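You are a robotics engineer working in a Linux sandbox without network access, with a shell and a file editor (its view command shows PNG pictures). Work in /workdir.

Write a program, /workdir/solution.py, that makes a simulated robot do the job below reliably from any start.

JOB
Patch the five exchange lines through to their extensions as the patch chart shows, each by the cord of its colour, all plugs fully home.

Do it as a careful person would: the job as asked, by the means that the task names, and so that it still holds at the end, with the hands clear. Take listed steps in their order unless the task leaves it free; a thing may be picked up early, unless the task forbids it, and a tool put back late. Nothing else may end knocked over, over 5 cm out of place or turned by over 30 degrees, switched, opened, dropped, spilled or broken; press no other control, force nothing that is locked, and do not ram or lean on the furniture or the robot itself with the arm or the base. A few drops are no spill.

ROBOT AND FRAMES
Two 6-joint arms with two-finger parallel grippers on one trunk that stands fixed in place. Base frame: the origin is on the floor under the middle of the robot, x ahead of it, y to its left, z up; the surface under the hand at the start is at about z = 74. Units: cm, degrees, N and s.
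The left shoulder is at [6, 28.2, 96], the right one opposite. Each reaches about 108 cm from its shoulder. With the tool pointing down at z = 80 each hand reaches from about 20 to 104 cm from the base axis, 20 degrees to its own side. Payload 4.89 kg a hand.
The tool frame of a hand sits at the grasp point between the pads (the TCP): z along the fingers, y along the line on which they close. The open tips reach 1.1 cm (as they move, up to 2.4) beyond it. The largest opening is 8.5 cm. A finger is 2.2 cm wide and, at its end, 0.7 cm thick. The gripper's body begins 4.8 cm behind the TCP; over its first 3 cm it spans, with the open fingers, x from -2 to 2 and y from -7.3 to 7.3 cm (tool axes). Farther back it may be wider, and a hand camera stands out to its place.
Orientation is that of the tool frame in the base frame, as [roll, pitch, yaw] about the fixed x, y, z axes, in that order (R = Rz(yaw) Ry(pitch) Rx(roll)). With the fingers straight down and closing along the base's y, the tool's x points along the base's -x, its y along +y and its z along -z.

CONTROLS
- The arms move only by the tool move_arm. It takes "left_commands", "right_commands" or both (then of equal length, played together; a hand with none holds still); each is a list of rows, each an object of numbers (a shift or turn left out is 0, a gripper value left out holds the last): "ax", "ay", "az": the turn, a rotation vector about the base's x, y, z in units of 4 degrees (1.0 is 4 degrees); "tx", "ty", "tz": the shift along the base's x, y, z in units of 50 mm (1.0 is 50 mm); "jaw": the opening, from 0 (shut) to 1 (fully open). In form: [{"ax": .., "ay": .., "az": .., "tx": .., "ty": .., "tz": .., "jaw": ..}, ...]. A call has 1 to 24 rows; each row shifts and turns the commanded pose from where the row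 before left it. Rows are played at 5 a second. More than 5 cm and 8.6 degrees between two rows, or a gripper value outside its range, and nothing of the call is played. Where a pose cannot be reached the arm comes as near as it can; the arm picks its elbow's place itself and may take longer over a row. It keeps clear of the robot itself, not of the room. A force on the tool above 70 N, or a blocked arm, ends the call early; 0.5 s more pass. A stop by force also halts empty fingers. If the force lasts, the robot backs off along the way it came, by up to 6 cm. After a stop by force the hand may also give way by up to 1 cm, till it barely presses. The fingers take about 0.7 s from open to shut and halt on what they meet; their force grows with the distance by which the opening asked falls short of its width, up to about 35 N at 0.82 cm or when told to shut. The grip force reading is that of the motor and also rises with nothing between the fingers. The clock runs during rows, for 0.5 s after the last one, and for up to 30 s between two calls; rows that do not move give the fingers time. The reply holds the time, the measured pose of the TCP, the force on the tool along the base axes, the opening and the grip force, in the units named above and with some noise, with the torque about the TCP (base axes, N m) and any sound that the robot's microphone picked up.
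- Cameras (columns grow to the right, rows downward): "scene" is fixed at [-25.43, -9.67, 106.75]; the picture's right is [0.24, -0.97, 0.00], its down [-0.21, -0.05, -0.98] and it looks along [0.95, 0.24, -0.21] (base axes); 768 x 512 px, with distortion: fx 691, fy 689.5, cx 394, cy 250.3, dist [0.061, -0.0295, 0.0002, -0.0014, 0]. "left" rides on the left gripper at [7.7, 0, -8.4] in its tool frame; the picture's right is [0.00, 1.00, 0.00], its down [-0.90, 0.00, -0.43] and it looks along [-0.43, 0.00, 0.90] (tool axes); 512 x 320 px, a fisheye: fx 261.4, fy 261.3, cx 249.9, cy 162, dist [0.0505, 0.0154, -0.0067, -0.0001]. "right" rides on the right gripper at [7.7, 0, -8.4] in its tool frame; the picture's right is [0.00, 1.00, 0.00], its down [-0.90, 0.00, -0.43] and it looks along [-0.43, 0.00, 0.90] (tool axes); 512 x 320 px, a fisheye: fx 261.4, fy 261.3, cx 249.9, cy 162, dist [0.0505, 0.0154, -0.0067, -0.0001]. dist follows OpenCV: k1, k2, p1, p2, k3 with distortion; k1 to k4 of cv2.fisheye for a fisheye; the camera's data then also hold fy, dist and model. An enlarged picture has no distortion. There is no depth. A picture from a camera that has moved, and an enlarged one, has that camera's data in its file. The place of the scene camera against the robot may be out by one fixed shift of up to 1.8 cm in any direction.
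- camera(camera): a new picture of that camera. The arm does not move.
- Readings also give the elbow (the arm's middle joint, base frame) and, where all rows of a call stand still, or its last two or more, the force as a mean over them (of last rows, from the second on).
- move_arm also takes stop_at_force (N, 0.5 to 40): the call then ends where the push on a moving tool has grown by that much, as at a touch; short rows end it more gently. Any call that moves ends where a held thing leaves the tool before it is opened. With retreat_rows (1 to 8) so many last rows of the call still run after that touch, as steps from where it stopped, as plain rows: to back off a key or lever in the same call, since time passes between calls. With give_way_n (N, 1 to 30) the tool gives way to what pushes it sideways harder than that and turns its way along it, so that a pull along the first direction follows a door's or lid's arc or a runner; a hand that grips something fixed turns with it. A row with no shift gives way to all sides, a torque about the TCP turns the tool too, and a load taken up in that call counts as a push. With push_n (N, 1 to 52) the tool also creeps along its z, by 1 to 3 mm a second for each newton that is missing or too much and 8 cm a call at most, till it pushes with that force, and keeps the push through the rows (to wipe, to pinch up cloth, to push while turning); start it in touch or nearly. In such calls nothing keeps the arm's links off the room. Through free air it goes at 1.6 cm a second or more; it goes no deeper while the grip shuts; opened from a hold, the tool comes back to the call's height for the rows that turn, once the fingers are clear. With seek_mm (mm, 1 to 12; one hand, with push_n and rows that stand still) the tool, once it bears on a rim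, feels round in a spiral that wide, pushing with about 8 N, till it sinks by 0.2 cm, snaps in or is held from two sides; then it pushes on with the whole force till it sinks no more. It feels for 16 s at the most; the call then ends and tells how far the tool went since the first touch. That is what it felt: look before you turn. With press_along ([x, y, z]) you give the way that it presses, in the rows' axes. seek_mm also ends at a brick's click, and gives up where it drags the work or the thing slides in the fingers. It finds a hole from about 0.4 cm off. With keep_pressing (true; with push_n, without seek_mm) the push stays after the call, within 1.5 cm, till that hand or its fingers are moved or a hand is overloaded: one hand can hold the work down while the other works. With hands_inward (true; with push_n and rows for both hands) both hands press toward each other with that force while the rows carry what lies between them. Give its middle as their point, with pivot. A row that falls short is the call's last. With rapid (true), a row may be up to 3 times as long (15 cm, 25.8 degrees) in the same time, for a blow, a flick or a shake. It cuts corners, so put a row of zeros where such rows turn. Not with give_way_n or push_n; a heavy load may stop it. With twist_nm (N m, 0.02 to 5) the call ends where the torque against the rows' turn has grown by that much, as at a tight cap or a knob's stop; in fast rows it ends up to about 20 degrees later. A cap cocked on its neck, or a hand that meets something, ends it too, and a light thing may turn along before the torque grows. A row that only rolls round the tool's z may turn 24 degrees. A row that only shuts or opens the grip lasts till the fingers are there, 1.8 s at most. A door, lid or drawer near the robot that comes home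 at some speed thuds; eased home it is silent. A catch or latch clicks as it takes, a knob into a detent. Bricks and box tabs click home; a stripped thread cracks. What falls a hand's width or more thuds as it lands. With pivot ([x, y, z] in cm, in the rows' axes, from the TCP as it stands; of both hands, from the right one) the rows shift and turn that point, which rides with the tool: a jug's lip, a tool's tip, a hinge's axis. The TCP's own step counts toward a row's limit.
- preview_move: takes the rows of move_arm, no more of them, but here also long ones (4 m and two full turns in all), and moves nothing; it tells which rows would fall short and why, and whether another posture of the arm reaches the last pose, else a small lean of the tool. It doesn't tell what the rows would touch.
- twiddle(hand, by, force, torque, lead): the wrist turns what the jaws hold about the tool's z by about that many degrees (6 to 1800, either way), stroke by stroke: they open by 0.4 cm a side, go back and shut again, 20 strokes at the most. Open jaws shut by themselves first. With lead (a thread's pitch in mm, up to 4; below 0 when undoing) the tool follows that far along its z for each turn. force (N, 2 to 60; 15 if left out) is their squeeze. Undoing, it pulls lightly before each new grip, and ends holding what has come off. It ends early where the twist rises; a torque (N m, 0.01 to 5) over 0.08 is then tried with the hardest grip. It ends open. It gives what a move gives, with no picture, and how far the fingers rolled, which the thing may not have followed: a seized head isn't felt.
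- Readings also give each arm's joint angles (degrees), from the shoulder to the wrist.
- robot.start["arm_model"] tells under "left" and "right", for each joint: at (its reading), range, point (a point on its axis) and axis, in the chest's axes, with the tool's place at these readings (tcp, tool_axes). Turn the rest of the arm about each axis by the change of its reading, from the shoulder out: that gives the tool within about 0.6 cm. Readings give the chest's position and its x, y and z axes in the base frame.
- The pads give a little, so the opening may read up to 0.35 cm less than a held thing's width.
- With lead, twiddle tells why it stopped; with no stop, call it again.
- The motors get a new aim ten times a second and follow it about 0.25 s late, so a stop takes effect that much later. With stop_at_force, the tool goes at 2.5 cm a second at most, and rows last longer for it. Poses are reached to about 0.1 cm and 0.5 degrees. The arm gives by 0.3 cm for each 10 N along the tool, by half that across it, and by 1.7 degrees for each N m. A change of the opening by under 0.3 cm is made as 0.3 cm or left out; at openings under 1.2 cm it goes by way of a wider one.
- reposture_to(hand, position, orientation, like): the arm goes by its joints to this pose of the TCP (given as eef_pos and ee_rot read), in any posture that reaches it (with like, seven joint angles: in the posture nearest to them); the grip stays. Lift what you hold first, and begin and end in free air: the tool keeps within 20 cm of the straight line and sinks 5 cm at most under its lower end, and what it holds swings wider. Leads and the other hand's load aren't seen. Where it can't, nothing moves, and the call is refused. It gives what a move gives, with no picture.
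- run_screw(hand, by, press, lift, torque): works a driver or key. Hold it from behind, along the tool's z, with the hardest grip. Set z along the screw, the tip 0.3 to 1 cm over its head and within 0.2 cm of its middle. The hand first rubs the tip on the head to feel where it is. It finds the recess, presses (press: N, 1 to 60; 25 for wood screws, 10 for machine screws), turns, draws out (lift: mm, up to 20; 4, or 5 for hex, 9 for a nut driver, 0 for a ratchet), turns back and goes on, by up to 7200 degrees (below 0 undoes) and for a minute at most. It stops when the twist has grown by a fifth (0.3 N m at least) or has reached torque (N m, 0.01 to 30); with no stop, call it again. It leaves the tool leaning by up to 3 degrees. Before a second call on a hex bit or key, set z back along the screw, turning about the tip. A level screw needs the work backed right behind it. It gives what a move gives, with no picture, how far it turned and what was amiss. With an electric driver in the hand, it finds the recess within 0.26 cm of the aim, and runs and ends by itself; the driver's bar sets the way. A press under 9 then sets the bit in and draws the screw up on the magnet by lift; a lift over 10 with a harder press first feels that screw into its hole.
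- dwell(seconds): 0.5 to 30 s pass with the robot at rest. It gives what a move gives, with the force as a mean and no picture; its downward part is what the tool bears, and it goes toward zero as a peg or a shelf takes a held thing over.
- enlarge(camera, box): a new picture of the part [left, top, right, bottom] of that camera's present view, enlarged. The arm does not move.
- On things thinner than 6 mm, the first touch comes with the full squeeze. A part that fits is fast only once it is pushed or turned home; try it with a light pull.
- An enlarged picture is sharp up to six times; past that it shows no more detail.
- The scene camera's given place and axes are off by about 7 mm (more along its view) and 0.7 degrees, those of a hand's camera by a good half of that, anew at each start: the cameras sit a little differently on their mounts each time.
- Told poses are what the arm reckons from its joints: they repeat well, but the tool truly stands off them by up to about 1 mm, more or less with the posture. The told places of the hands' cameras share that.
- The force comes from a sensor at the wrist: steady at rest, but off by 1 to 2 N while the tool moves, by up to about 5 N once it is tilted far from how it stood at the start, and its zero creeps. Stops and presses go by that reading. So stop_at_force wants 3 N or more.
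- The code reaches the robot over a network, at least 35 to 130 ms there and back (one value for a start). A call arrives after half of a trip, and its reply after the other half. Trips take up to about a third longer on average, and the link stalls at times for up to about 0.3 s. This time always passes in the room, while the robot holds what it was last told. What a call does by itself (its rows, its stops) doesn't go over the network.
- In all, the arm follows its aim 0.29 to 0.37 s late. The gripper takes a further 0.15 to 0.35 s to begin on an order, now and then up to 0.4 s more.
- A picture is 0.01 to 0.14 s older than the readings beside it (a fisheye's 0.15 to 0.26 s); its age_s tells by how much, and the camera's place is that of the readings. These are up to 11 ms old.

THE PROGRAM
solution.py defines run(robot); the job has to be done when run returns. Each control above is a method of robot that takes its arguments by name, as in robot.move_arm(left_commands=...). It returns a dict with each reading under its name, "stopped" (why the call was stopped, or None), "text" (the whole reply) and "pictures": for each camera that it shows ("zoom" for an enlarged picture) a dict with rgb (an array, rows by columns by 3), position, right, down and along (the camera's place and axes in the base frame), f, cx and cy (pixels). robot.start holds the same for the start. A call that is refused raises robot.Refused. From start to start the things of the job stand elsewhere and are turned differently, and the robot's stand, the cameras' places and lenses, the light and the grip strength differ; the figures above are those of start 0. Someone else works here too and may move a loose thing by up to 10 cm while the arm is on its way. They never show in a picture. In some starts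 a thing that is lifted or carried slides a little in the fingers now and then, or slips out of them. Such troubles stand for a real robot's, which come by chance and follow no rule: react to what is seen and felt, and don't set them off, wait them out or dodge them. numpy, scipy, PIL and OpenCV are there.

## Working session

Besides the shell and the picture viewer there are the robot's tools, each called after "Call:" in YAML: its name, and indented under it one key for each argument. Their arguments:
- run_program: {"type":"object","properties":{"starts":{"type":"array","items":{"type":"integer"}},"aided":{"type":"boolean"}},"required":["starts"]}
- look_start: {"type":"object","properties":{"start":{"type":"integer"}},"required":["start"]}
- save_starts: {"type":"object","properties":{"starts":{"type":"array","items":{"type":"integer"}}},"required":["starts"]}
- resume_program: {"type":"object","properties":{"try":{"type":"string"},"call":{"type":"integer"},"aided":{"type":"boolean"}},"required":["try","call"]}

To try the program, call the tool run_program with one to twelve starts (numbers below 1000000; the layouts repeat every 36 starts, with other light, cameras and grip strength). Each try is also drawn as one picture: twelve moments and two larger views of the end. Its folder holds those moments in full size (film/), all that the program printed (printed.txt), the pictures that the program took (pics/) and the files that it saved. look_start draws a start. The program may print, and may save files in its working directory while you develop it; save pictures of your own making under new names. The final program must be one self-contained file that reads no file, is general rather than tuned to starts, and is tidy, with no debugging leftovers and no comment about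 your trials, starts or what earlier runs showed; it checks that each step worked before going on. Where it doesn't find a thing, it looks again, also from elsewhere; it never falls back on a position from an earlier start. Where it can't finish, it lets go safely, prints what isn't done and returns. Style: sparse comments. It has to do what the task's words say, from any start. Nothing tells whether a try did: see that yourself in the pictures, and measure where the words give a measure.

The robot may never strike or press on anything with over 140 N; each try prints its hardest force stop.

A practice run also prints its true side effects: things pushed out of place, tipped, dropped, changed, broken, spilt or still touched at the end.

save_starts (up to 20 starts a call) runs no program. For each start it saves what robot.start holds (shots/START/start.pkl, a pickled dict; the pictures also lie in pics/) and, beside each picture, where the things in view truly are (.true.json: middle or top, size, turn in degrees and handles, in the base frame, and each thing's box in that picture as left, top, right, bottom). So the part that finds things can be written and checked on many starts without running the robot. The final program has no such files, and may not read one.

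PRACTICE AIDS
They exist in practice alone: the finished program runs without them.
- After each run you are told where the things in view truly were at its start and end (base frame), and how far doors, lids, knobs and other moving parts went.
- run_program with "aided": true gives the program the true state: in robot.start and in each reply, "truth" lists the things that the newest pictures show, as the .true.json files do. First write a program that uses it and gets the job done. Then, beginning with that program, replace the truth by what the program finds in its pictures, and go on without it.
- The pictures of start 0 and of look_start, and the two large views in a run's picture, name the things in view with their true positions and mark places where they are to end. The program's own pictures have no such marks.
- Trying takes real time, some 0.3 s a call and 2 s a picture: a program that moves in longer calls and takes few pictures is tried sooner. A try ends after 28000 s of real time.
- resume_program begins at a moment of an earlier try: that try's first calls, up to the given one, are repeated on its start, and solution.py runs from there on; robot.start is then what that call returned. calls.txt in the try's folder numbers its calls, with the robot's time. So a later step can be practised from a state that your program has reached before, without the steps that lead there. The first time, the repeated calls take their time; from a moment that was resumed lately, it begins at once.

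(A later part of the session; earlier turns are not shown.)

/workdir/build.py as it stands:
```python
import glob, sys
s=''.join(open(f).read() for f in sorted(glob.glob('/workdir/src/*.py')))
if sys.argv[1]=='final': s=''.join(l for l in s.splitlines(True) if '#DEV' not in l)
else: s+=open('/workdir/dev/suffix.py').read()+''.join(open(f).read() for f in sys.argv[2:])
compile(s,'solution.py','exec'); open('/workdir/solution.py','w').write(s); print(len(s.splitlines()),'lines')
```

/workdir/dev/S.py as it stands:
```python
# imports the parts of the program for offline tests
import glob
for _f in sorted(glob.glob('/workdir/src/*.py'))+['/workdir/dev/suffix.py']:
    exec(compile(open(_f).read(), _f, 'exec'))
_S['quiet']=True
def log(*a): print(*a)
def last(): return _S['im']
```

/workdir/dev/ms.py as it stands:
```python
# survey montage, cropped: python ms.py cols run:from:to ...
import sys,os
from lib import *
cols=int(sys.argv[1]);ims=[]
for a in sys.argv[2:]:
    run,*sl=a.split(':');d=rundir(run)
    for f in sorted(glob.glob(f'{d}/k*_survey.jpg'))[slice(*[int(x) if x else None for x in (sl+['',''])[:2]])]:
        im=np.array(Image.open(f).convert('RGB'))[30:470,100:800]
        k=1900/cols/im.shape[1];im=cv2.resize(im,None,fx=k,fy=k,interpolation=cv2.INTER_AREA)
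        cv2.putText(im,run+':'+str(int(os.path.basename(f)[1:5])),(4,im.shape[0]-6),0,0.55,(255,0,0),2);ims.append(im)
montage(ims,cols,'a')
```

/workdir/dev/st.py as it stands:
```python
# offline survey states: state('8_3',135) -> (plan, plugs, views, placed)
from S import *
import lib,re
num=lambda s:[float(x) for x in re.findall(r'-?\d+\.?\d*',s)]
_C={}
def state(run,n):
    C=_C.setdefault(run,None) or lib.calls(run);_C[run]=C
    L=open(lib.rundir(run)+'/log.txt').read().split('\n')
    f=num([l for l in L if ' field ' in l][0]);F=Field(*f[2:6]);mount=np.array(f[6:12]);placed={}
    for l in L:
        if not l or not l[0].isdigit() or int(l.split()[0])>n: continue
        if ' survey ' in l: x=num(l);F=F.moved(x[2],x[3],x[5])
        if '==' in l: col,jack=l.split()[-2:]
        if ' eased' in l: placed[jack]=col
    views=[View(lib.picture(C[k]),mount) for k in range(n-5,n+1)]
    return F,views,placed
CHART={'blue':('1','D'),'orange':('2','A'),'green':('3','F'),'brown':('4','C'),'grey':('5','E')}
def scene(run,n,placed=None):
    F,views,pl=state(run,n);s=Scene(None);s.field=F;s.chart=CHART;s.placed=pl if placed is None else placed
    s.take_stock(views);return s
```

View /workdir/view/a.png

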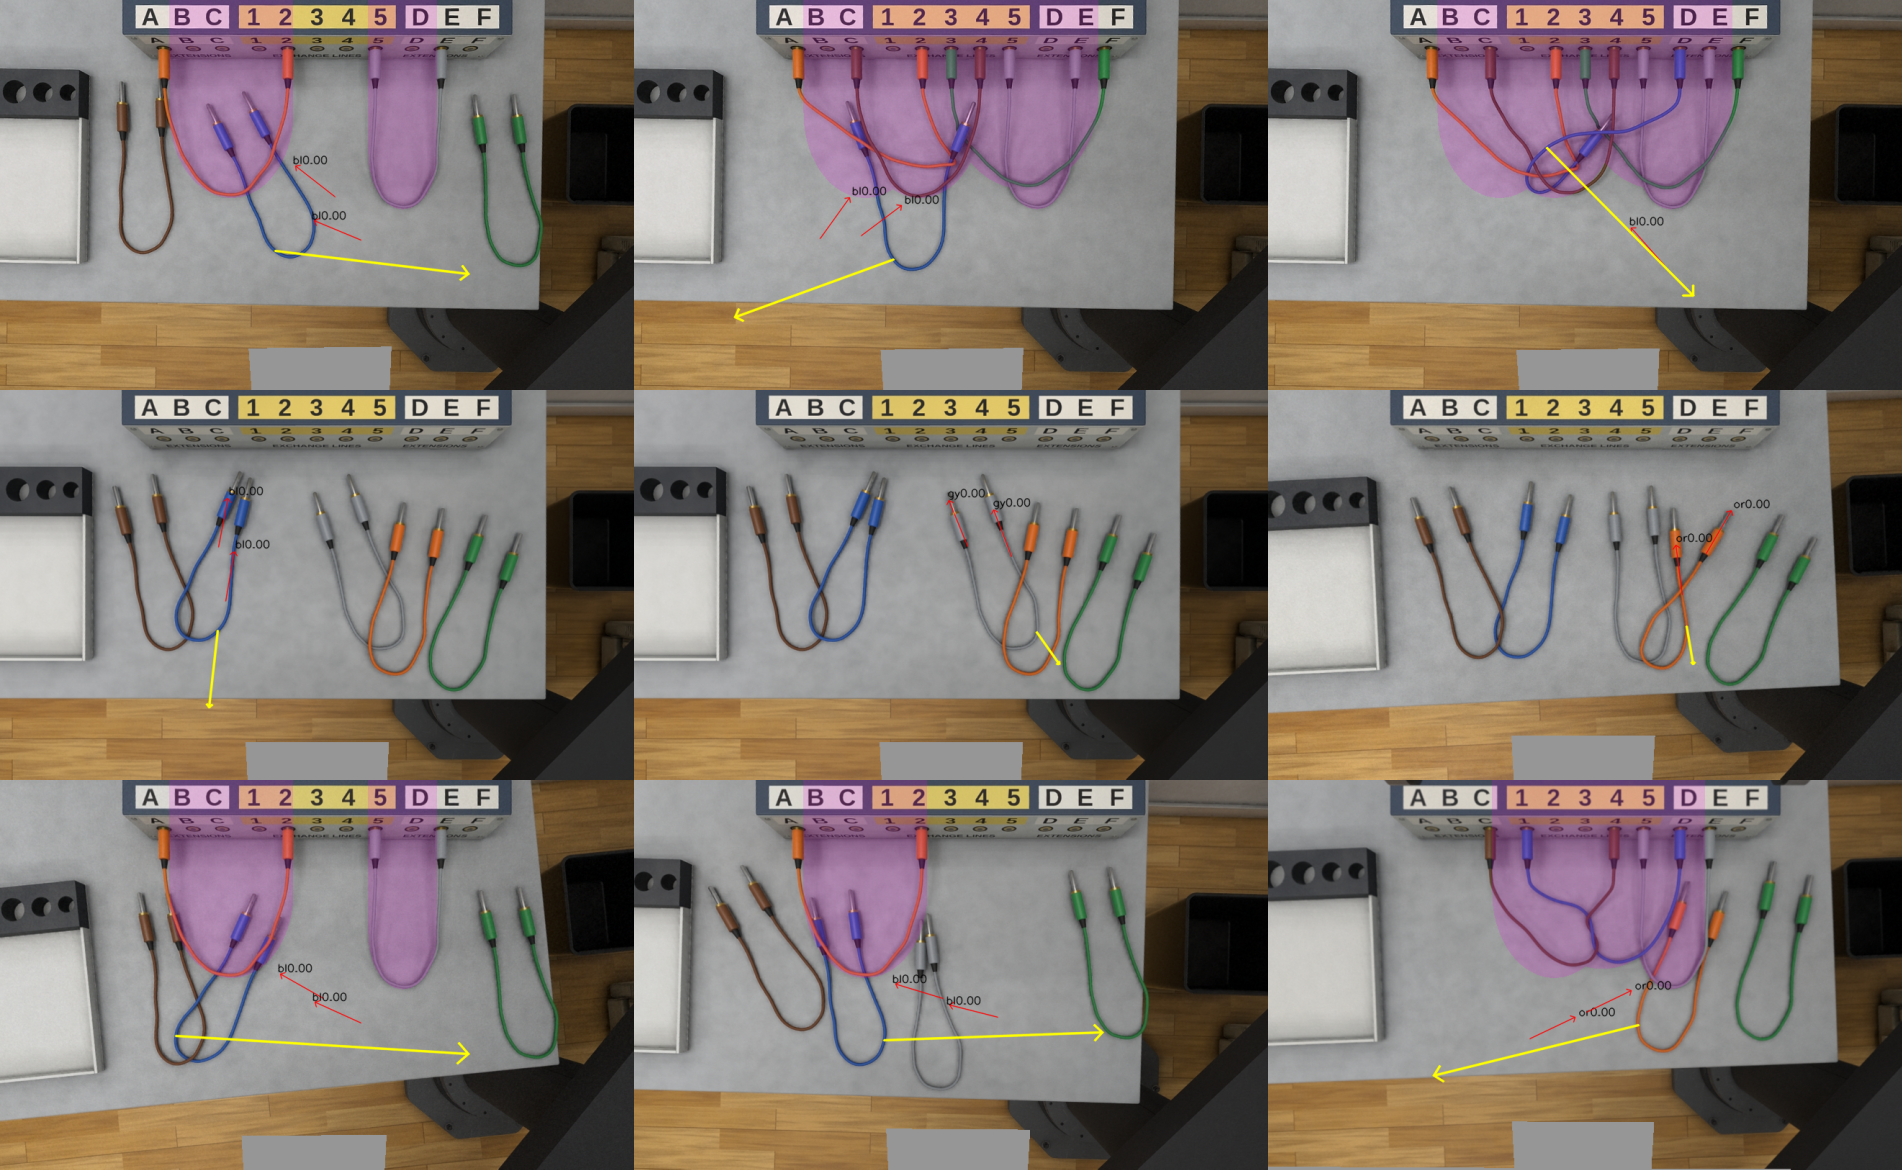

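```bash
cd /workdir && python build.py dev
```

```text
1270 lines
```

Call:
run_program:
  starts: [0,1,5,22,31,4,6,7,8,9,10,11]
  aided: true

```text
start 0: the program ran to its end; ended at 574 s after 344 calls; force stops 0; side effects: none; picture: runs/009_start0/film.png
truly, at the start (base frame, cm): patch cord middle [62.4, 27.9, 74.4]; jack plug middle [73.0, 21.2, 74.7], turned -136.0 degrees; jack plug middle [70.4, 17.8, 74.7], turned -130.0 degrees; patch cord middle [55.7, 26.7, 74.4]; jack plug middle [64.1, 16.5, 74.7], turned -150.0 degrees; jack plug middle [59.3, 14.6, 74.7], turned -152.0 degrees; patch cord middle [51.6, 14.6, 74.3]; jack plug middle [60.3, 5.2, 74.7], turned -150.0 degrees; jack plug middle [55.9, 2.1, 74.7], turned -150.0 degrees; patch cord middle [42.5, 9.7, 74.3]; jack plug middle [50.2, -0.4, 74.7], turned -155.0 degrees; jack plug middle [45.4, -3.0, 74.7], turned -155.0 degrees; patch cord middle [34.0, -0.9, 74.3]; jack plug middle [43.0, -10.7, 74.7], turned -149.0 degrees; jack plug middle [37.9, -12.8, 74.7], turned -149.0 degrees; jack field middle [70.3, -2.8, 78.4], turned -137.0 degrees
truly, at the end (base frame, cm): patch cord middle [60.9, 12.7, 76.1]; jack plug middle [74.9, 10.5, 78.2], turned -137.0 degrees; jack plug middle [63.0, -0.5, 78.2], turned -138.0 degrees; patch cord middle [56.5, 7.0, 76.0]; jack plug middle [71.4, 7.2, 78.2], turned -137.0 degrees; jack plug middle [56.7, -6.3, 78.2], turned -137.0 degrees; patch cord middle [48.6, 3.1, 76.1]; jack plug middle [60.2, -3.1, 78.2], turned -137.0 degrees; jack plug middle [53.9, -8.9, 78.2], turned -137.0 degrees; patch cord middle [66.6, 19.1, 76.8]; jack plug middle [80.5, 15.6, 78.2], turned -137.0 degrees; jack plug middle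 [68.6, 4.7, 78.2], turned -138.0 degrees; patch cord middle [51.0, 4.0, 76.2]; jack plug middle [65.8, 2.1, 78.2], turned -137.0 degrees; jack plug middle [51.2, -11.5, 78.2], turned -137.0 degrees; jack field middle [70.3, -2.8, 78.4], turned -137.0 degrees
All five lines are patched.

start 1: the program ran to its end; ended at 588 s after 341 calls; force stops 0; side effects: none; picture: runs/009_start1/film.png
truly, at the start (base frame, cm): patch cord middle [65.7, 28.1, 74.4]; jack plug middle [76.8, 21.2, 74.7], turned -129.0 degrees; jack plug middle [73.7, 18.7, 74.7], turned -127.0 degrees; patch cord middle [61.3, 25.1, 74.4]; jack plug middle [66.3, 12.5, 74.7], turned -165.0 degrees; jack plug middle [61.6, 12.8, 74.7], turned -166.0 degrees; patch cord middle [51.7, 13.7, 74.3]; jack plug middle [60.2, 4.0, 74.7], turned -151.0 degrees; jack plug middle [55.7, 1.1, 74.7], turned -151.0 degrees; patch cord middle [39.0, 5.9, 74.3]; jack plug middle [50.3, 0.1, 74.7], turned -130.0 degrees; jack plug middle [47.1, -4.3, 74.7], turned -130.0 degrees; patch cord middle [28.3, -3.3, 74.3]; jack plug middle [40.2, -9.1, 74.7], turned -128.0 degrees; jack plug middle [36.3, -12.9, 74.7], turned -128.0 degrees; jack field middle [69.1, -7.1, 78.4], turned -141.0 degrees
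truly, at the end (base frame, cm): patch cord middle [60.4, 8.4, 76.8]; jack plug middle [74.5, 5.8, 78.2], turned -140.0 degrees; jack plug middle [62.0, -4.4, 78.2], turned -141.0 degrees; patch cord middle [55.6, 3.8, 76.1]; jack plug middle [70.8, 2.8, 78.2], turned -141.0 degrees; jack plug middle [55.3, -9.9, 78.2], turned -141.0 degrees; patch cord middle [47.6, 0.0, 76.3]; jack plug middle [59.0, -6.8, 78.2], turned -141.0 degrees; jack plug middle [52.4, -12.3, 78.2], turned -141.0 degrees; patch cord middle [66.7, 15.1, 77.5]; jack plug middle [80.4, 10.6, 78.2], turned -140.0 degrees; jack plug middle [67.9, 0.4, 78.2], turned -141.0 degrees; patch cord middle [50.3, 0.9, 76.4]; jack plug middle [64.9, -2.0, 78.2], turned -140.0 degrees; jack plug middle [49.4, -14.7, 78.2], turned -141.0 degrees; jack field middle [69.1, -7.1, 78.4], turned -141.0 degrees
All five lines are patched.

start 5: the program ran to its end; ended at 589 s after 340 calls; force stops 0; side effects: none; picture: runs/009_start5/film.png
truly, at the start (base frame, cm): patch cord middle [65.2, 26.5, 74.5]; jack plug middle [77.7, 22.8, 74.7], turned -118.0 degrees; jack plug middle [74.8, 18.2, 74.7], turned -118.0 degrees; patch cord middle [59.4, 21.4, 74.3]; jack plug middle [68.2, 11.5, 74.7], turned -146.0 degrees; jack plug middle [63.2, 9.3, 74.7], turned -151.0 degrees; patch cord middle [47.2, 11.0, 74.3]; jack plug middle [58.2, 4.4, 74.7], turned -133.0 degrees; jack plug middle [54.8, 0.2, 74.7], turned -133.0 degrees; patch cord middle [43.2, 9.0, 74.8]; jack plug middle [50.5, 0.3, 74.7], turned 46.0 degrees; jack plug middle [46.3, -3.5, 74.7], turned 11.0 degrees; patch cord middle [34.3, 3.8, 74.3]; jack plug middle [40.3, -8.1, 74.7], turned -163.0 degrees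; jack plug middle [34.9, -8.7, 74.7], turned -165.0 degrees; jack field middle [71.8, -4.5, 78.4], turned -138.0 degrees
truly, at the end (base frame, cm): patch cord middle [62.6, 12.1, 76.1]; jack plug middle [76.5, 8.7, 78.2], turned -138.0 degrees; jack plug middle [64.5, -2.1, 78.2], turned -138.0 degrees; patch cord middle [57.6, 7.1, 76.2]; jack plug middle [73.0, 5.5, 78.2], turned -138.0 degrees; jack plug middle [58.2, -7.9, 78.2], turned -138.0 degrees; patch cord middle [49.9, 1.5, 76.3]; jack plug middle [61.7, -4.7, 78.2], turned -138.0 degrees; jack plug middle [55.3, -10.4, 78.2], turned -138.0 degrees; patch cord middle [68.3, 17.3, 76.3]; jack plug middle [82.2, 13.8, 78.2], turned -138.0 degrees; jack plug middle [70.2, 3.0, 78.2], turned -138.0 degrees; patch cord middle [52.5, 2.5, 76.3]; jack plug middle [67.3, 0.4, 78.2], turned -137.0 degrees; jack plug middle [52.5, -13.0, 78.2], turned -137.0 degrees; jack field middle [71.8, -4.5, 78.4], turned -138.0 degrees
All five lines are patched.

start 22: the program ran to its end; ended at 733 s after 412 calls; force stops 0; side effects: none; picture: runs/009_start22/film.png
truly, at the start (base frame, cm): patch cord middle [67.4, 27.9, 74.3]; jack plug middle [79.4, 23.8, 74.7], turned -120.0 degrees; jack plug middle [76.9, 19.1, 74.7], turned -124.0 degrees; patch cord middle [63.6, 22.5, 74.5]; jack plug middle [70.4, 11.7, 74.7], turned -158.0 degrees; jack plug middle [68.3, 11.0, 74.7], turned -148.0 degrees; patch cord middle [46.8, 7.5, 74.3]; jack plug middle [59.1, 4.6, 74.7], turned -118.0 degrees; jack plug middle [57.5, -0.7, 74.7], turned -116.0 degrees; patch cord middle [41.5, 7.0, 74.5]; jack plug middle [50.6, -1.8, 74.7], turned -146.0 degrees; jack plug middle [46.2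, -5.1, 74.7], turned -146.0 degrees; patch cord middle [33.8, 2.2, 74.3]; jack plug middle [41.8, -8.4, 74.7], turned -154.0 degrees; jack plug middle [36.6, -10.0, 74.7], turned -154.0 degrees; jack field middle [70.7, -5.8, 78.4], turned -135.0 degrees
truly, at the end (base frame, cm): patch cord middle [60.7, 10.3, 76.1]; jack plug middle [74.8, 7.6, 78.2], turned -135.0 degrees; jack plug middle [63.4, -3.9, 78.2], turned -135.0 degrees; patch cord middle [56.0, 5.0, 76.2]; jack plug middle [71.4, 4.2, 78.2], turned -135.0 degrees; jack plug middle [57.3, -10.0, 78.2], turned -135.0 degrees; patch cord middle [48.5, -1.0, 76.2]; jack plug middle [60.7, -6.6, 78.2], turned -135.0 degrees; jack plug middle [54.6, -12.7, 78.2], turned -135.0 degrees; patch cord middle [68.4, 11.7, 79.5]; jack plug middle [80.1, 13.0, 78.2], turned 45.0 degrees; jack plug middle [68.7, 1.5, 78.2], turned -134.0 degrees; patch cord middle [51.1, 0.1, 76.3]; jack plug middle [66.0, -1.2, 78.2], turned -135.0 degrees; jack plug middle [51.9, -15.4, 78.2], turned -135.0 degrees; jack field middle [70.7, -5.9, 78.4], turned -135.0 degrees
All five lines are patched.

start 31: the program ran to its end; ended at 804 s after 486 calls; force stops 0; side effects: none; picture: runs/009_start31/film.png
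truly, at the start (base frame, cm): patch cord middle [65.9, 24.0, 74.3]; jack plug middle [78.6, 23.8, 74.7], turned -104.0 degrees; jack plug middle [77.6, 18.5, 74.7], turned -103.0 degrees; patch cord middle [56.1, 20.2, 74.3]; jack plug middle [68.2, 15.7, 74.7], turned -120.0 degrees; jack plug middle [65.5, 11.3, 74.7], turned -125.0 degrees; patch cord middle [45.1, 14.1, 74.3]; jack plug middle [56.1, 7.4, 74.7], turned -134.0 degrees; jack plug middle [52.6, 3.2, 74.7], turned -134.0 degrees; patch cord middle [45.6, 2.6, 74.3]; jack plug middle [56.0, -4.7, 74.7], turned -138.0 degrees; jack plug middle [52.2, -8.6, 74.7], turned -138.0 degrees; patch cord middle [33.6, -8.8, 74.3]; jack plug middle [46.2, -13.1, 74.7], turned -120.0 degrees; jack plug middle [42.8, -17.4, 74.7], turned -120.0 degrees; jack field middle [68.4, -10.0, 78.4], turned -133.0 degrees
truly, at the end (base frame, cm): patch cord middle [57.8, 5.9, 77.1]; jack plug middle [72.2, 3.6, 78.2], turned -134.0 degrees; jack plug middle [61.0, -8.2, 78.2], turned -134.0 degrees; patch cord middle [53.5, 0.6, 76.3]; jack plug middle [68.8, 0.1, 78.2], turned -133.0 degrees; jack plug middle [55.1, -14.4, 78.2], turned -134.0 degrees; patch cord middle [46.6, -5.2, 76.3]; jack plug middle [58.4, -11.0, 78.2], turned -133.0 degrees; jack plug middle [52.5, -17.2, 78.2], turned -133.0 degrees; patch cord middle [63.3, 11.5, 76.4]; jack plug middle [77.4, 9.1, 78.2], turned -133.0 degrees; jack plug middle [66.3, -2.7, 78.2], turned -134.0 degrees; patch cord middle [49.0, 1.9, 76.9]; jack plug middle [46.2, -9.9, 74.7], turned 17.0 degrees; jack plug middle [63.6, -5.5, 78.2], turned -133.0 degrees; jack field middle [68.4, -10.0, 78.4], turned -133.0 degrees
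All five lines are patched.

start 4: the program ran to its end; ended at 635 s after 378 calls; force stops 0; side effects: none; picture: runs/009_start4/film.png
truly, at the start (base frame, cm): patch cord middle [67.4, 29.3, 74.3]; jack plug middle [77.5, 21.7, 74.7], turned -139.0 degrees; jack plug middle [73.7, 17.9, 74.7], turned -139.0 degrees; patch cord middle [57.7, 22.8, 74.3]; jack plug middle [66.7, 13.0, 74.7], turned -149.0 degrees; jack plug middle [61.7, 10.8, 74.7], turned -149.0 degrees; patch cord middle [50.4, 16.6, 74.3]; jack plug middle [58.4, 6.5, 74.7], turned -154.0 degrees; jack plug middle [53.7, 3.8, 74.7], turned -154.0 degrees; patch cord middle [40.7, 7.8, 74.3]; jack plug middle [50.0, -0.8, 74.7], turned -146.0 degrees; jack plug middle [45.8, -4.2, 74.7], turned -146.0 degrees; patch cord middle [33.5, -2.5, 74.3]; jack plug middle [44.5, -10.1, 74.7], turned -136.0 degrees; jack plug middle [40.0, -13.3, 74.7], turned -136.0 degrees; jack field middle [70.7, -5.9, 78.4], turned -139.0 degrees
truly, at the end (base frame, cm): patch cord middle [61.8, 10.0, 76.1]; jack plug middle [75.8, 6.7, 78.2], turned -137.0 degrees; jack plug middle [63.9, -4.2, 78.2], turned -138.0 degrees; patch cord middle [57.1, 5.1, 76.2]; jack plug middle [72.3, 3.5, 78.2], turned -137.0 degrees; jack plug middle [57.6, -10.0, 78.2], turned -138.0 degrees; patch cord middle [49.4, -0.6, 76.0]; jack plug middle [61.1, -6.8, 78.2], turned -137.0 degrees; jack plug middle [54.8, -12.6, 78.2], turned -137.0 degrees; patch cord middle [67.3, 15.0, 76.4]; jack plug middle [81.4, 11.9, 78.2], turned -137.0 degrees; jack plug middle [69.5, 0.9, 78.2], turned -138.0 degrees; patch cord middle [51.4, 0.1, 76.6]; jack plug middle [66.7, -1.7, 78.2], turned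 -137.0 degrees; jack plug middle [52.0, -15.2, 78.2], turned -137.0 degrees; jack field middle [71.2, -6.5, 78.4], turned -137.0 degrees
All five lines are patched.

start 6: the program ran to its end; ended at 1004 s after 614 calls; force stops 0; side effects: none; picture: runs/009_start6/film.png
truly, at the start (base frame, cm): patch cord middle [64.7, 29.0, 74.3]; jack plug middle [75.0, 21.6, 74.7], turned -138.0 degrees; jack plug middle [71.2, 17.7, 74.7], turned -138.0 degrees; patch cord middle [51.0, 21.2, 74.3]; jack plug middle [63.7, 17.1, 74.7], turned -119.0 degrees; jack plug middle [60.4, 12.8, 74.7], turned -119.0 degrees; patch cord middle [42.9, 11.5, 74.5]; jack plug middle [55.7, 8.2, 74.7], turned -118.0 degrees; jack plug middle [52.9, 3.5, 74.7], turned -113.0 degrees; patch cord middle [41.1, 3.6, 74.4]; jack plug middle [51.4, -4.0, 74.7], turned -136.0 degrees; jack plug middle [47.5, -7.7, 74.7], turned -140.0 degrees; patch cord middle [33.3, -7.5, 74.3]; jack plug middle [45.7, -12.3, 74.7], turned -122.0 degrees; jack plug middle [42.2, -16.4, 74.7], turned -122.0 degrees; jack field middle [66.9, -7.8, 78.4], turned -135.0 degrees
truly, at the end (base frame, cm): patch cord middle [56.6, 8.0, 76.1]; jack plug middle [70.8, 5.6, 78.2], turned -134.0 degrees; jack plug middle [59.5, -6.0, 78.2], turned -134.0 degrees; patch cord middle [52.1, 2.8, 76.2]; jack plug middle [67.4, 2.1, 78.2], turned -134.0 degrees; jack plug middle [53.6, -12.2, 78.2], turned -134.0 degrees; patch cord middle [45.6, -2.5, 76.2]; jack plug middle [56.9, -8.8, 78.2], turned -134.0 degrees; jack plug middle [50.9, -15.0, 78.2], turned -134.0 degrees; patch cord middle [62.0, 13.5, 76.6]; jack plug middle [64.8, -0.6, 78.2], turned 46.0 degrees; jack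 plug middle [76.1, 11.0, 78.2], turned 46.0 degrees; patch cord middle [47.0, -2.4, 76.6]; jack plug middle [62.1, -3.3, 78.2], turned -134.0 degrees; jack plug middle [48.3, -17.7, 78.2], turned -134.0 degrees; jack field middle [66.9, -7.9, 78.4], turned -134.0 degrees
All five lines are patched.

start 7: the program ran to its end; ended at 719 s after 402 calls; force stops 0; side effects: none; picture: runs/009_start7/film.png
truly, at the start (base frame, cm): patch cord middle [71.9, 29.9, 74.3]; jack plug middle [80.7, 20.8, 74.7], turned -148.0 degrees; jack plug middle [76.4, 17.6, 74.7], turned -148.0 degrees; patch cord middle [58.9, 22.6, 74.3]; jack plug middle [68.1, 12.9, 74.7], turned -148.0 degrees; jack plug middle [63.1, 10.7, 74.7], turned -148.0 degrees; patch cord middle [52.0, 12.4, 74.3]; jack plug middle [62.2, 4.6, 74.7], turned -140.0 degrees; jack plug middle [58.3, 0.8, 74.7], turned -140.0 degrees; patch cord middle [42.4, 4.1, 74.3]; jack plug middle [52.2, -3.9, 74.7], turned -142.0 degrees; jack plug middle [48.2, -7.5, 74.7], turned -142.0 degrees; patch cord middle [34.8, -5.5, 74.3]; jack plug middle [46.4, -12.1, 74.7], turned -131.0 degrees; jack plug middle [42.2, -15.6, 74.7], turned -131.0 degrees; patch chart middle [81.4, -28.6, 89.6], turned -132.0 degrees
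truly, at the end (base frame, cm): patch cord middle [61.4, 7.4, 76.1]; jack plug middle [75.4, 4.0, 78.2], turned -138.0 degrees; jack plug middle [63.3, -6.8, 78.2], turned -138.0 degrees; patch cord middle [56.4, 2.4, 76.2]; jack plug middle [71.8, 0.8, 78.2], turned -138.0 degrees; jack plug middle [56.9, -12.5, 78.2], turned -138.0 degrees; patch cord middle [48.7, -3.1, 76.3]; jack plug middle [60.5, -9.3, 78.2], turned -138.0 degrees; jack plug middle [54.1, -15.1, 78.2], turned -138.0 degrees; patch cord middle [67.2, 12.6, 76.3]; jack plug middle [81.0, 9.1, 78.2], turned -138.0 degrees; jack plug middle [69.0, -1.7, 78.2], turned -138.0 degrees; patch cord middle [51.3, -2.1, 76.3]; jack plug middle [66.1, -4.3, 78.2], turned -138.0 degrees; jack plug middle [51.3, -17.6, 78.2], turned -138.0 degrees; jack field middle [70.6, -9.2, 78.4], turned -138.0 degrees
All five lines are patched.

start 8: the program ran to its end; ended at 584 s after 335 calls; force stops 0; side effects: none; picture: runs/009_start8/film.png
truly, at the start (base frame, cm): patch cord middle [64.2, 26.1, 74.3]; jack plug middle [75.1, 19.7, 74.7], turned -133.0 degrees; jack plug middle [71.7, 15.5, 74.7], turned -133.0 degrees; patch cord middle [51.0, 19.5, 74.3]; jack plug middle [63.9, 16.0, 74.7], turned -116.0 degrees; jack plug middle [60.7, 11.6, 74.7], turned -116.0 degrees; patch cord middle [45.2, 10.9, 74.3]; jack plug middle [57.4, 7.0, 74.7], turned -119.0 degrees; jack plug middle [55.2, 2.1, 74.7], turned -119.0 degrees; patch cord middle [40.1, 3.5, 74.3]; jack plug middle [50.7, -3.5, 74.7], turned -137.0 degrees; jack plug middle [47.0, -7.4, 74.7], turned -138.0 degrees; patch cord middle [34.1, -4.0, 74.3]; jack plug middle [45.5, -10.9, 74.7], turned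 -133.0 degrees; jack plug middle [41.2, -14.3, 74.7], turned -133.0 degrees; jack field middle [70.8, -5.3, 78.4], turned -132.0 degrees
truly, at the end (base frame, cm): patch cord middle [59.9, 10.3, 76.1]; jack plug middle [74.1, 8.4, 78.2], turned -132.0 degrees; jack plug middle [63.3, -3.7, 78.2], turned -132.0 degrees; patch cord middle [55.4, 4.7, 76.2]; jack plug middle [70.9, 4.8, 78.2], turned -132.0 degrees; jack plug middle [57.6, -10.1, 78.2], turned -132.0 degrees; patch cord middle [48.5, -1.5, 76.2]; jack plug middle [60.8, -6.5, 78.2], turned -132.0 degrees; jack plug middle [55.1, -12.9, 78.2], turned -132.0 degrees; patch cord middle [65.1, 16.1, 76.4]; jack plug middle [79.2, 14.0, 78.2], turned -132.0 degrees; jack plug middle [68.4, 2.0, 78.2], turned -132.0 degrees; patch cord middle [51.0, -0.3, 76.3]; jack plug middle [65.9, -0.9, 78.2], turned -132.0 degrees; jack plug middle [52.5, -15.7, 78.2], turned -132.0 degrees; jack field middle [70.8, -5.3, 78.4], turned -132.0 degrees
All five lines are patched.

start 9: the program ran to its end; ended at 566 s after 341 calls; force stops 0; side effects: none; picture: runs/009_start9/film.png
truly, at the start (base frame, cm): patch cord middle [72.2, 27.4, 74.3]; jack plug middle [80.3, 17.7, 74.7], turned -153.0 degrees; jack plug middle [75.7, 14.9, 74.7], turned -153.0 degrees; patch cord middle [57.6, 12.1, 74.4]; jack plug middle [70.7, 10.7, 74.7], turned -106.0 degrees; jack plug middle [68.5, 5.7, 74.7], turned -107.0 degrees; patch cord middle [54.4, 8.9, 74.4]; jack plug middle [64.1, 0.1, 74.7], turned -143.0 degrees; jack plug middle [59.8, -3.0, 74.7], turned -143.0 degrees; patch cord middle [42.7, 5.5, 74.4]; jack plug middle [53.3, -1.8, 74.7], turned -138.0 degrees; jack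 plug middle [49.4, -5.5, 74.7], turned -135.0 degrees; patch cord middle [42.4, 0.3, 74.3]; jack plug middle [47.1, -12.2, 74.7], turned -170.0 degrees; jack plug middle [41.8, -12.1, 74.7], turned -168.0 degrees; jack field middle [72.5, -8.5, 78.4], turned -133.0 degrees
truly, at the end (base frame, cm): patch cord middle [62.0, 7.3, 76.2]; jack plug middle [76.1, 5.1, 78.2], turned -133.0 degrees; jack plug middle [65.1, -6.7, 78.2], turned -134.0 degrees; patch cord middle [57.2, 1.1, 76.0]; jack plug middle [72.9, 1.6, 78.2], turned -133.0 degrees; jack plug middle [59.2, -13.0, 78.2], turned -134.0 degrees; patch cord middle [50.9, -4.8, 75.8]; jack plug middle [62.5, -9.5, 78.2], turned -133.0 degrees; jack plug middle [56.6, -15.7, 78.2], turned -133.0 degrees; patch cord middle [67.3, 13.0, 76.4]; jack plug middle [81.4, 10.6, 78.2], turned -133.0 degrees; jack plug middle [70.3, -1.2, 78.2], turned -134.0 degrees; patch cord middle [52.3, -3.3, 76.7]; jack plug middle [67.7, -4.0, 78.2], turned -133.0 degrees; jack plug middle [54.0, -18.5, 78.2], turned -133.0 degrees; jack field middle [72.5, -8.5, 78.4], turned -133.0 degrees
All five lines are patched.

start 10: the program ran to its end; ended at 676 s after 380 calls; force stops 0; side effects: none; picture: runs/009_start10/film.png
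truly, at the start (base frame, cm): patch cord middle [70.2, 27.1, 74.3]; jack plug middle [78.3, 17.4, 74.7], turned -153.0 degrees; jack plug middle [73.8, 14.6, 74.7], turned -153.0 degrees; patch cord middle [55.4, 21.5, 74.4]; jack plug middle [66.7, 13.3, 74.7], turned -137.0 degrees; jack plug middle [61.5, 11.4, 74.7], turned -133.0 degrees; patch cord middle [48.6, 17.4, 74.5]; jack plug middle [57.1, 8.7, 74.7], turned -151.0 degrees; jack plug middle [53.5, 4.4, 74.7], turned -148.0 degrees; patch cord middle [39.3, 4.5, 74.3]; jack plug middle [50.9, -0.7, 74.7], turned -127.0 degrees; jack plug middle [48.0, -5.2, 74.7], turned -127.0 degrees; patch cord middle [29.5, -4.0, 74.3]; jack plug middle [42.2, -8.3, 74.7], turned -120.0 degrees; jack plug middle [38.7, -12.5, 74.7], turned -120.0 degrees; jack field middle [66.1, -10.5, 78.4], turned -134.0 degrees
truly, at the end (base frame, cm): patch cord middle [55.8, 5.5, 76.4]; jack plug middle [70.0, 3.0, 78.2], turned -134.0 degrees; jack plug middle [58.8, -8.6, 78.2], turned -134.0 degrees; patch cord middle [51.2, 0.2, 76.1]; jack plug middle [66.6, -0.4, 78.2], turned -134.0 degrees; jack plug middle [52.7, -14.8, 78.2], turned -134.0 degrees; patch cord middle [44.3, -5.5, 76.2]; jack plug middle [56.1, -11.4, 78.2], turned -134.0 degrees; jack plug middle [50.1, -17.6, 78.2], turned -134.0 degrees; patch cord middle [60.9, 10.8, 76.3]; jack plug middle [75.2, 8.5, 78.2], turned -134.0 degrees; jack plug middle [64.0, -3.1, 78.2], turned -134.0 degrees; patch cord middle [46.1, -5.2, 76.1]; jack plug middle [61.4, -5.9, 78.2], turned -134.0 degrees; jack plug middle [47.5, -20.3, 78.2], turned -134.0 degrees; jack field middle [66.1, -10.5, 78.4], turned -134.0 degrees
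All five lines are patched.

start 11: the program ran to its end; ended at 633 s after 354 calls; force stops 0; side effects: none; picture: runs/009_start11/film.png
truly, at the start (base frame, cm): patch cord middle [69.4, 28.6, 74.3]; jack plug middle [77.5, 18.9, 74.7], turned -152.0 degrees; jack plug middle [72.9, 16.0, 74.7], turned -152.0 degrees; patch cord middle [52.5, 22.6, 74.3]; jack plug middle [64.1, 16.1, 74.7], turned -130.0 degrees; jack plug middle [60.0, 12.6, 74.7], turned -130.0 degrees; patch cord middle [46.2, 16.0, 74.3]; jack plug middle [55.8, 7.4, 74.7], turned -144.0 degrees; jack plug middle [51.7, 3.9, 74.7], turned -144.0 degrees; patch cord middle [38.1, 4.8, 74.3]; jack plug middle [48.8, -1.7, 74.7], turned -132.0 degrees; jack plug middle [45.5, -6.0, 74.7], turned -135.0 degrees; patch cord middle [34.4, -3.3, 74.3]; jack plug middle [45.0, -11.6, 74.7], turned -140.0 degrees; jack plug middle [40.2, -14.3, 74.7], turned -141.0 degrees; jack field middle [69.2, -9.3, 78.4], turned -136.0 degrees
truly, at the end (base frame, cm): patch cord middle [59.5, 7.0, 76.1]; jack plug middle [73.5, 4.1, 78.2], turned -136.0 degrees; jack plug middle [61.9, -7.1, 78.2], turned -136.0 degrees; patch cord middle [54.6, 1.7, 76.2]; jack plug middle [70.1, 0.8, 78.2], turned -136.0 degrees; jack plug middle [55.7, -13.1, 78.2], turned -136.0 degrees; patch cord middle [47.2, -3.9, 76.2]; jack plug middle [59.1, -9.8, 78.2], turned -136.0 degrees; jack plug middle [53.0, -15.7, 78.2], turned -136.0 degrees; patch cord middle [65.0, 12.5, 76.4]; jack plug middle [79.0, 9.4, 78.2], turned -136.0 degrees; jack plug middle [67.4, -1.8, 78.2], turned -136.0 degrees; patch cord middle [49.8, -2.9, 76.3]; jack plug middle [64.6, -4.5, 78.2], turned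 -136.0 degrees; jack plug middle [50.2, -18.4, 78.2], turned -136.0 degrees; jack field middle [69.2, -9.3, 78.4], turned -136.0 degrees
All five lines are patched.
```

```bash
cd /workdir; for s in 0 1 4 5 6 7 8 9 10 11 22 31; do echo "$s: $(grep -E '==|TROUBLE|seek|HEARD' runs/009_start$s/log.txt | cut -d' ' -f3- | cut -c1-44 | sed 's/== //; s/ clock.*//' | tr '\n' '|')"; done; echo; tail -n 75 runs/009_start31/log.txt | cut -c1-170
```

```text
0: grey E|grey 5|seek 1.81|blue 1|blue D|seek 1.81|brown 4|brown C|orange drag|orange A|orange 2|green 3|seek 1.68|green F|
1: grey E|grey 5|blue D|blue 1|brown 4|seek 1.89|brown C|orange drag|orange A|orange 2|green 3|green F|
4: grey E|seek 1.77|grey 5|blue 1|seek 1.67|blue D|seek 2.03|brown 4|seek 2.81|brown C|seek 1.76|orange drag|orange A|seek 1.65|orange drag|orange 2|seek 1.7|green 3|seek 2.02|green F|seek 1.74|
5: grey E|grey 5|seek 1.69|blue D|seek 1.63|blue 1|seek 1.81|brown 4|brown C|orange drag|orange A|orange 2|green 3|green F|
6: grey E|grey 5|blue D|blue 1|brown 4|brown C|seek 2.31|orange drag|orange A|orange 2|green F|green drag|green drag|green drag|green drag|green drag|green drag|green drag|green drag|green drag|TROUBLE the fingers did not shut on the cord|green drag|green drag|green drag|green 3|
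7: grey E|seek 2.11|grey 5|blue D|blue 1|brown 4|seek 2.09|brown C|TROUBLE the jack is not seen|brown C|seek 3.09|orange drag|orange A|seek 2.06|orange 2|seek 2.62|green 3|TROUBLE the jack is not seen|green 3|green F|
8: grey E|grey 5|seek 1.75|blue D|seek 1.83|blue 1|seek 1.73|brown 4|brown C|orange drag|orange A|orange 2|green 3|green F|
9: grey E|grey 5|blue D|blue 1|brown 4|brown C|orange drag|orange A|orange 2|green 3|green F|
10: green 3|green F|grey E|grey 5|TROUBLE the plug is not seen in the fingers|grey 5|blue D|blue 1|orange drag|orange A|orange 2|brown 4|brown C|
11: grey E|grey 5|blue D|blue 1|brown 4|brown C|orange drag|orange A|orange 2|green 3|seek 1.8|green F|seek 1.86|
22: grey E|seek 1.66|grey 5|blue drag|blue D|seek 1.72|blue 1|brown 4|brown C|orange drag|orange A|orange drag|orange drag|orange drag|orange 2|seek 1.62|green 3|seek 1.72|green F|
31: grey E|grey 5|blue D|blue 1|orange drag|orange A|orange 2|green F|green drag|green drag|green drag|green drag|green drag|green drag|green drag|green drag|HEARD heard: pop|green 3|brown 4|brown C|

398 668 carry [-0.01  7.67  6.15] [-0.1 -0.2  0.8] 1.4 None
400 669 mark boot -0.02 0.96
400 669 mark brass -0.02 1.0
400 669 hold seen [-1.42  0.    1.88] 0.0 true [-1.41  0.02  1.88] 89 [77.4, 79.1] 0.3
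401 669 ring [-0.01 -0.    0.03] 0.9
406 678 enter 1.7 [-0.44  0.41  0.4 ] stopped in row 13 (left hand): the force on the tool changed by as much as was asked; the commanded pose now lies on the row's line,
407 682 push 16 2.99 [-2.41  2.83  0.2 ] True 1.4 True
408 683 eased 2.99 [-2.32  1.91  0.3 ]
417 689 survey [ 0.03 -0.01  0.  ] 0.02 0.99
417 689 option brown [-31.59  10.14] 31 C 0.19 0.77
417 689 option brown [-27.11   7.17] 31 4 0.01 0.01
417 689 == brown 4
419 695 grasp Grasp(landing=-1.4, opening=2.4, place=-1.4, retreat=0.0, cost=0.0)
423 703 down [-0.05 -0.03  0.04] [0.  0.4 0.3] None
424 705 shut 1.43 [-0.2 -0.2  0.1]
425 708 carry [-26.31   8.56   9.49] [-0.1 -0.3 -0.8] 1.43 None
426 710 carry [-26.35   9.95   9.46] [ 0.7 -0.6 -0.2] 1.43 None
427 723 carry [3.76 9.05 9.46] [ 0.7  0.1 -0.6] 1.43 None
428 725 carry [3.77 7.65 6.22] [ 0.1 -0.5  0.1] 1.43 None
430 726 mark boot 0.1 0.84
430 726 mark brass 0.04 1.0
430 726 hold seen [-1.42  0.    2.  ] -1.0 true [-1.42  0.    1.85] 90 [77.5, 79.0] 0.1
431 726 ring [-0.02 -0.    0.02] 0.9
433 731 enter 1.33 [-0.95 -1.3  -3.8 ] stopped in row 13 (left hand): the force on the tool changed by as much as was asked; the commanded pose now lies on the row's line
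434 735 push 16 3.02 [ 0.47  0.79 -1.  ] True 1.43 True
435 736 eased 3.02 [ 0.22 -0.21 -2.9 ]
444 743 survey [0. 0. 0.] -0.02 0.99
444 743 option brown [-22.84  13.42] 71 C 0.01 0.01
444 743 == brown C
446 748 grasp Grasp(landing=-1.4, opening=2.4, place=-1.4, retreat=0.0, cost=0.0)
450 757 down [-0.02  0.04 -0.01] [ 0.2 -0.1  0.8] None
451 759 shut 1.43 [0.2 0.1 0.9]
452 762 carry [-21.33  13.91   9.49] [-0.4 -0.5 -0.5] 1.43 None
453 767 carry [-12.38   8.99   9.51] [0.6 0.3 0. ] 1.43 None
454 770 carry [-12.39   7.72   6.17] [ 0.2 -0.7  0.2] 1.43 None
456 771 mark boot 0.12 0.88
456 771 mark brass 0.06 0.99
456 771 hold seen [-1.48  0.    1.96] -0.8 true [-1.46  0.06  1.89] 90 [77.3, 79.2] 0.6
457 771 ring [-0.03  0.    0.03] 0.9
459 776 enter 1.22 [ 0.02 -3.04 -1.3 ] stopped in row 14 (left hand): the force on the tool changed by as much as was asked; the commanded pose now lies on the row's line
460 778 push 16 1.96 [ 0.02 -0.57 -0.5 ] False 1.4 True
461 780 push 22 2.25 [ 0.09 -5.59 -1.7 ] False 1.4 True
462 784 push 28 3.03 [-0.05  1.7  -0.5 ] True 1.4 True
463 785 eased 3.02 [ 0.1  -0.92 -2.7 ]
472 792 survey [ 0. -0.  0.] 0.02 0.98
474 797 gapmark boot 0.08 0.98
474 797 gapmark brass 0.04 1.0
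474 797 gap A 0.0400000000000007 0.3336954116821289
475 797 gapmark boot 0.06 0.97
475 797 gapmark brass 0.08 0.99
475 797 gap C 0.060000000000001386 0.7290784120559692
477 799 gapmark boot 0.08 0.99
477 799 gapmark brass 0.02 1.0
477 799 gap 1 0.020000000000000684 0.7614861726760864
478 799 gapmark boot 0.08 1.0
478 799 gapmark brass 0.04 1.0
478 799 gap 2 0.0400000000000007 0.30869191884994507
479 799 gapmark boot 0.06 1.0
479 799 gapmark brass 0.04 1.0
479 799 gap 3 0.0400000000000007 0.7750346660614014
480 799 gapmark boot 0.02 0.96
480 799 gapmark brass 0.06 0.99
480 799 gap 4 0.020000000000000906 0.7009657621383667
481 799 gapmark boot 0.06 1.0
481 799 gapmark brass 0.06 1.0
481 799 gap 5 0.06000000000000072 0.5969628095626831
483 801 gapmark boot 0.08 1.0
483 801 gapmark brass 0.06 1.0
483 801 gap D 0.06000000000000072 0.7640764713287354
484 801 gapmark boot 0.08 1.0
484 801 gapmark brass 0.06 0.99
484 801 gap E 0.06000000000000072 0.5376201868057251
485 801 gapmark boot -0.8 0.0
485 801 gapmark brass -0.06 0.94
485 801 gap F -0.05999999999999939 0.9224807024002075
```

```bash
cd /workdir/dev && python ms.py 5 9_31
```

```text
(no output)
```

View /workdir/view/a.png

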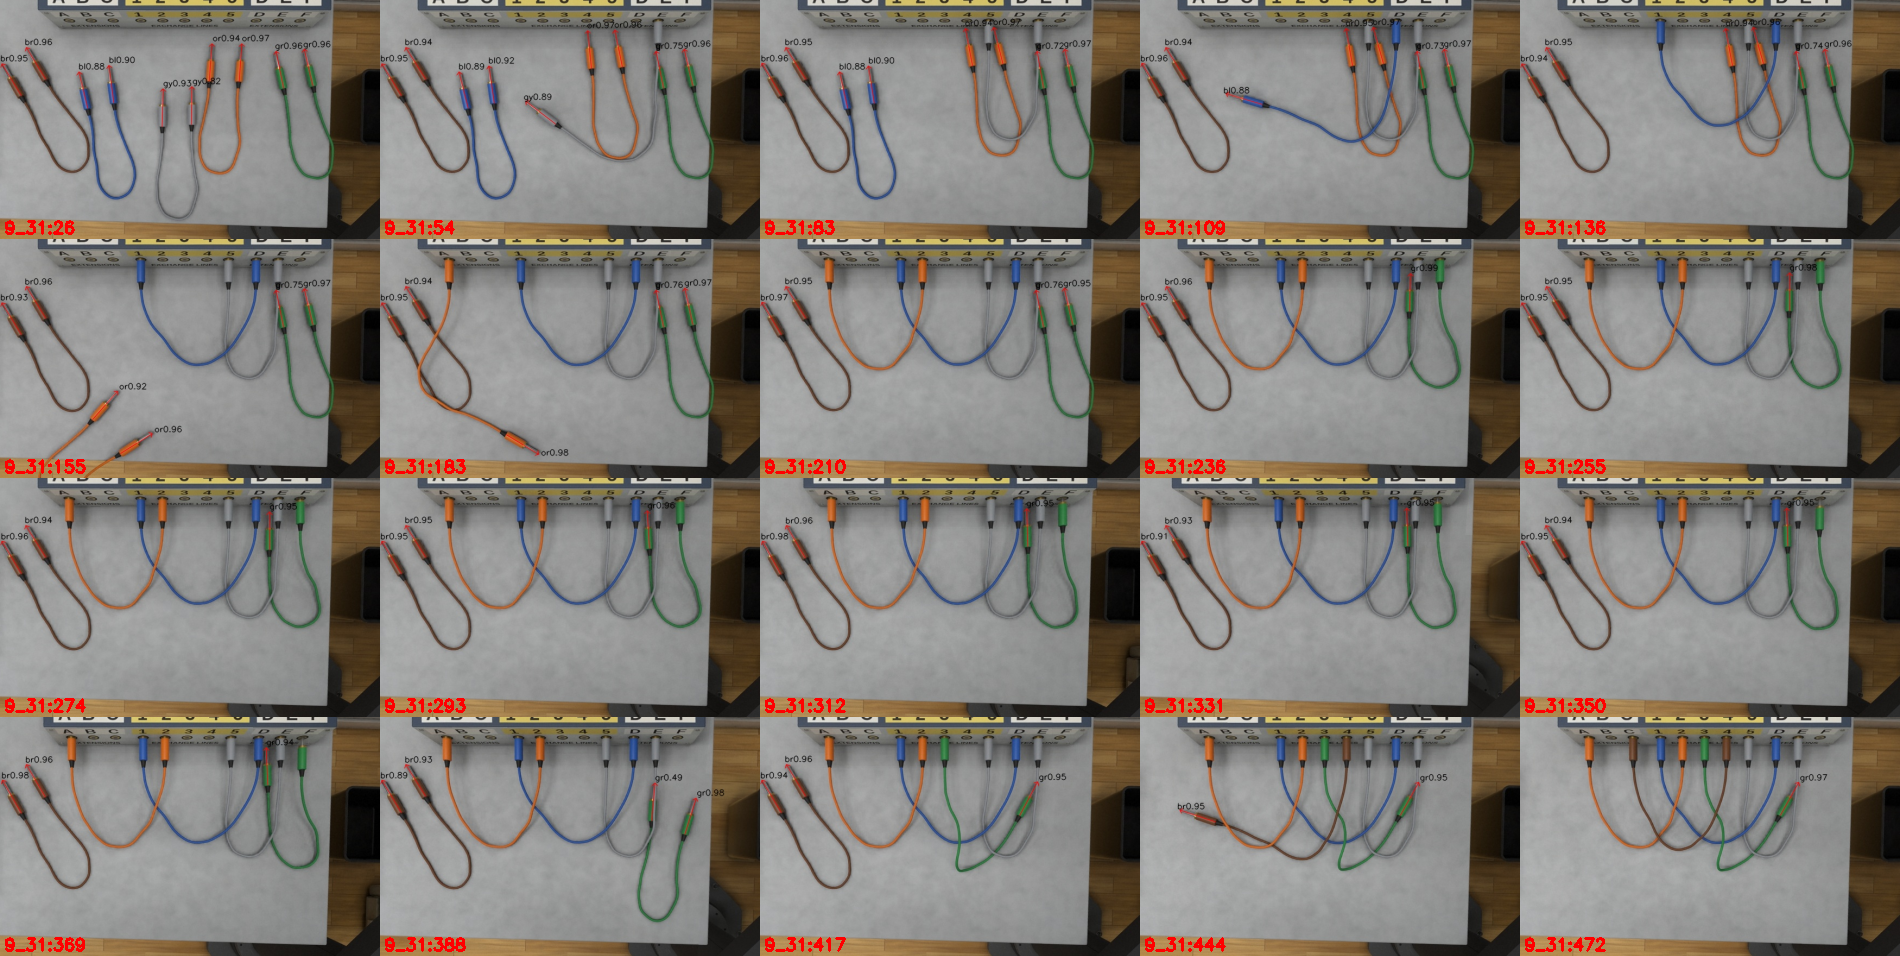

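```bash
cd /workdir && grep -E 'drag|shut on|option' runs/009_start31/log.txt | sed -n '18,36p' | cut -c1-130; echo; grep -B8 -E 'TROUBLE' runs/009_start7/log.txt runs/009_start10/log.txt | cut -d- -f2- | cut -c1-150; cd dev && python ms.py 5 9_6:6:12 9_6:19: 9_22:2:5 9_22:7:13 9_4:6:10
```

```text
236 415 drag [23.8 14.3] [21. 27.] 1.37 [ 9.52 25.53]
243 430 shut on cord 0.28
245 433 dragged [22.29 13.9   4.51] [ 2.4 -1.6  0. ] 0.28 stopped in row 1 (left hand): the force on the tool changed by as much a
255 441 option green [15.6   5.33] 0 3 3.29 3.29
255 441 == green drag
255 441 drag [23.  12.9] [18. 30.] 1.06 [ 8.19 26.99]
262 457 shut on cord 0.25
264 459 dragged [21.01 11.2   4.41] [ 2.7 -1.9 -1.1] 0.25 stopped in row 1 (left hand): the force on the tool changed by as much a
274 468 option green [15.6  5.3] 0 3 3.43 3.43
274 468 == green drag
274 468 drag [23.4 13.7] [21. 27.] 1.23 [ 8.92 26.18]
281 484 shut on cord 0.31
283 487 dragged [23.07 15.58  4.52] [ 3.9 -2.3 -0.4] 0.31 stopped in row 2 (left hand): the force on the tool changed by as much a
293 497 == green drag
293 497 drag [22.8 12.7] [18. 30.] 1.0 [ 7.93 27.28]
300 512 shut on cord 0.28
302 515 dragged [21.76 13.28  4.45] [ 0.8 -0.5 -0.4] 0.28 stopped in row 1 (left hand): the force on the tool changed by as much a
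312 524 == green drag
312 524 drag [23.8 15. ] [21. 27.] 1.68 [10.48 24.48]

170 301 shut 1.4 [0.2 0.3 0.8]
171 305 carry [-20.08  12.54   9.55] [ 0.   0.2 -0.2] 1.4 None
172 309 carry [-12.41   9.01   9.44] [ 0.5  0.6 -0.3] 1.4 None
173 311 carry [-12.44   7.71   6.08] [ 0.2  0.6 -0.4] 1.4 None
175 312 mark boot 0.06 0.63
175 312 mark brass -0.02 0.93
175 312 hold seen [-1.45  0.    1.92] -1.2 true [-1.45  0.19  1.52] 90 [77.3, 79.1] 0.0
176 312 ring [-0.09  0.    0.06] 0.53
runs/009_start7/log.txt:182 328 TROUBLE the jack is not seen
-
316 575 shut 1.4 [0.2 0.4 0.3]
317 578 carry [20.05  9.84  9.5 ] [ 0.   1.  -0.7] 1.4 None
318 587 carry [0.02 8.99 9.49] [-0.4  0.  -0.7] 1.4 None
319 590 carry [-0.02  7.82  6.2 ] [ 0.2  0.7 -0.3] 1.4 None
321 591 mark boot 0.08 0.96
321 591 mark brass 0.12 0.92
321 591 hold seen [-1.58  0.    1.93] 0.7 true [-1.66  0.14  1.62] 90 [77.5, 79.0] 0.3
322 591 ring [-0.09  0.    0.09] 0.54
runs/009_start7/log.txt:328 610 TROUBLE the jack is not seen
-
118 199 grasp Grasp(landing=3.6, opening=1.4, place=-1.1, retreat=0.0, cost=0.7837655544281006)
122 208 down [ 0.05 -0.03 -0.05] [-0.3  0.3  0.5] None
125 215 shut 1.45 [0.2 0.1 0.5]
126 219 carry [-8.67 11.81  9.48] [-0.5  0.1 -0.8] 1.45 None
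127 226 carry [7.54 8.96 9.45] [ 0.   0.5 -0.5] 1.45 None
128 228 carry [7.67 7.44 6.18] [-0.1  0.   0. ] 1.45 None
130 230 mark boot 1.48 0.64
130 230 mark brass -1.16 0.11
runs/009_start10/log.txt:136 248 TROUBLE the plug is not seen in the fingers
```

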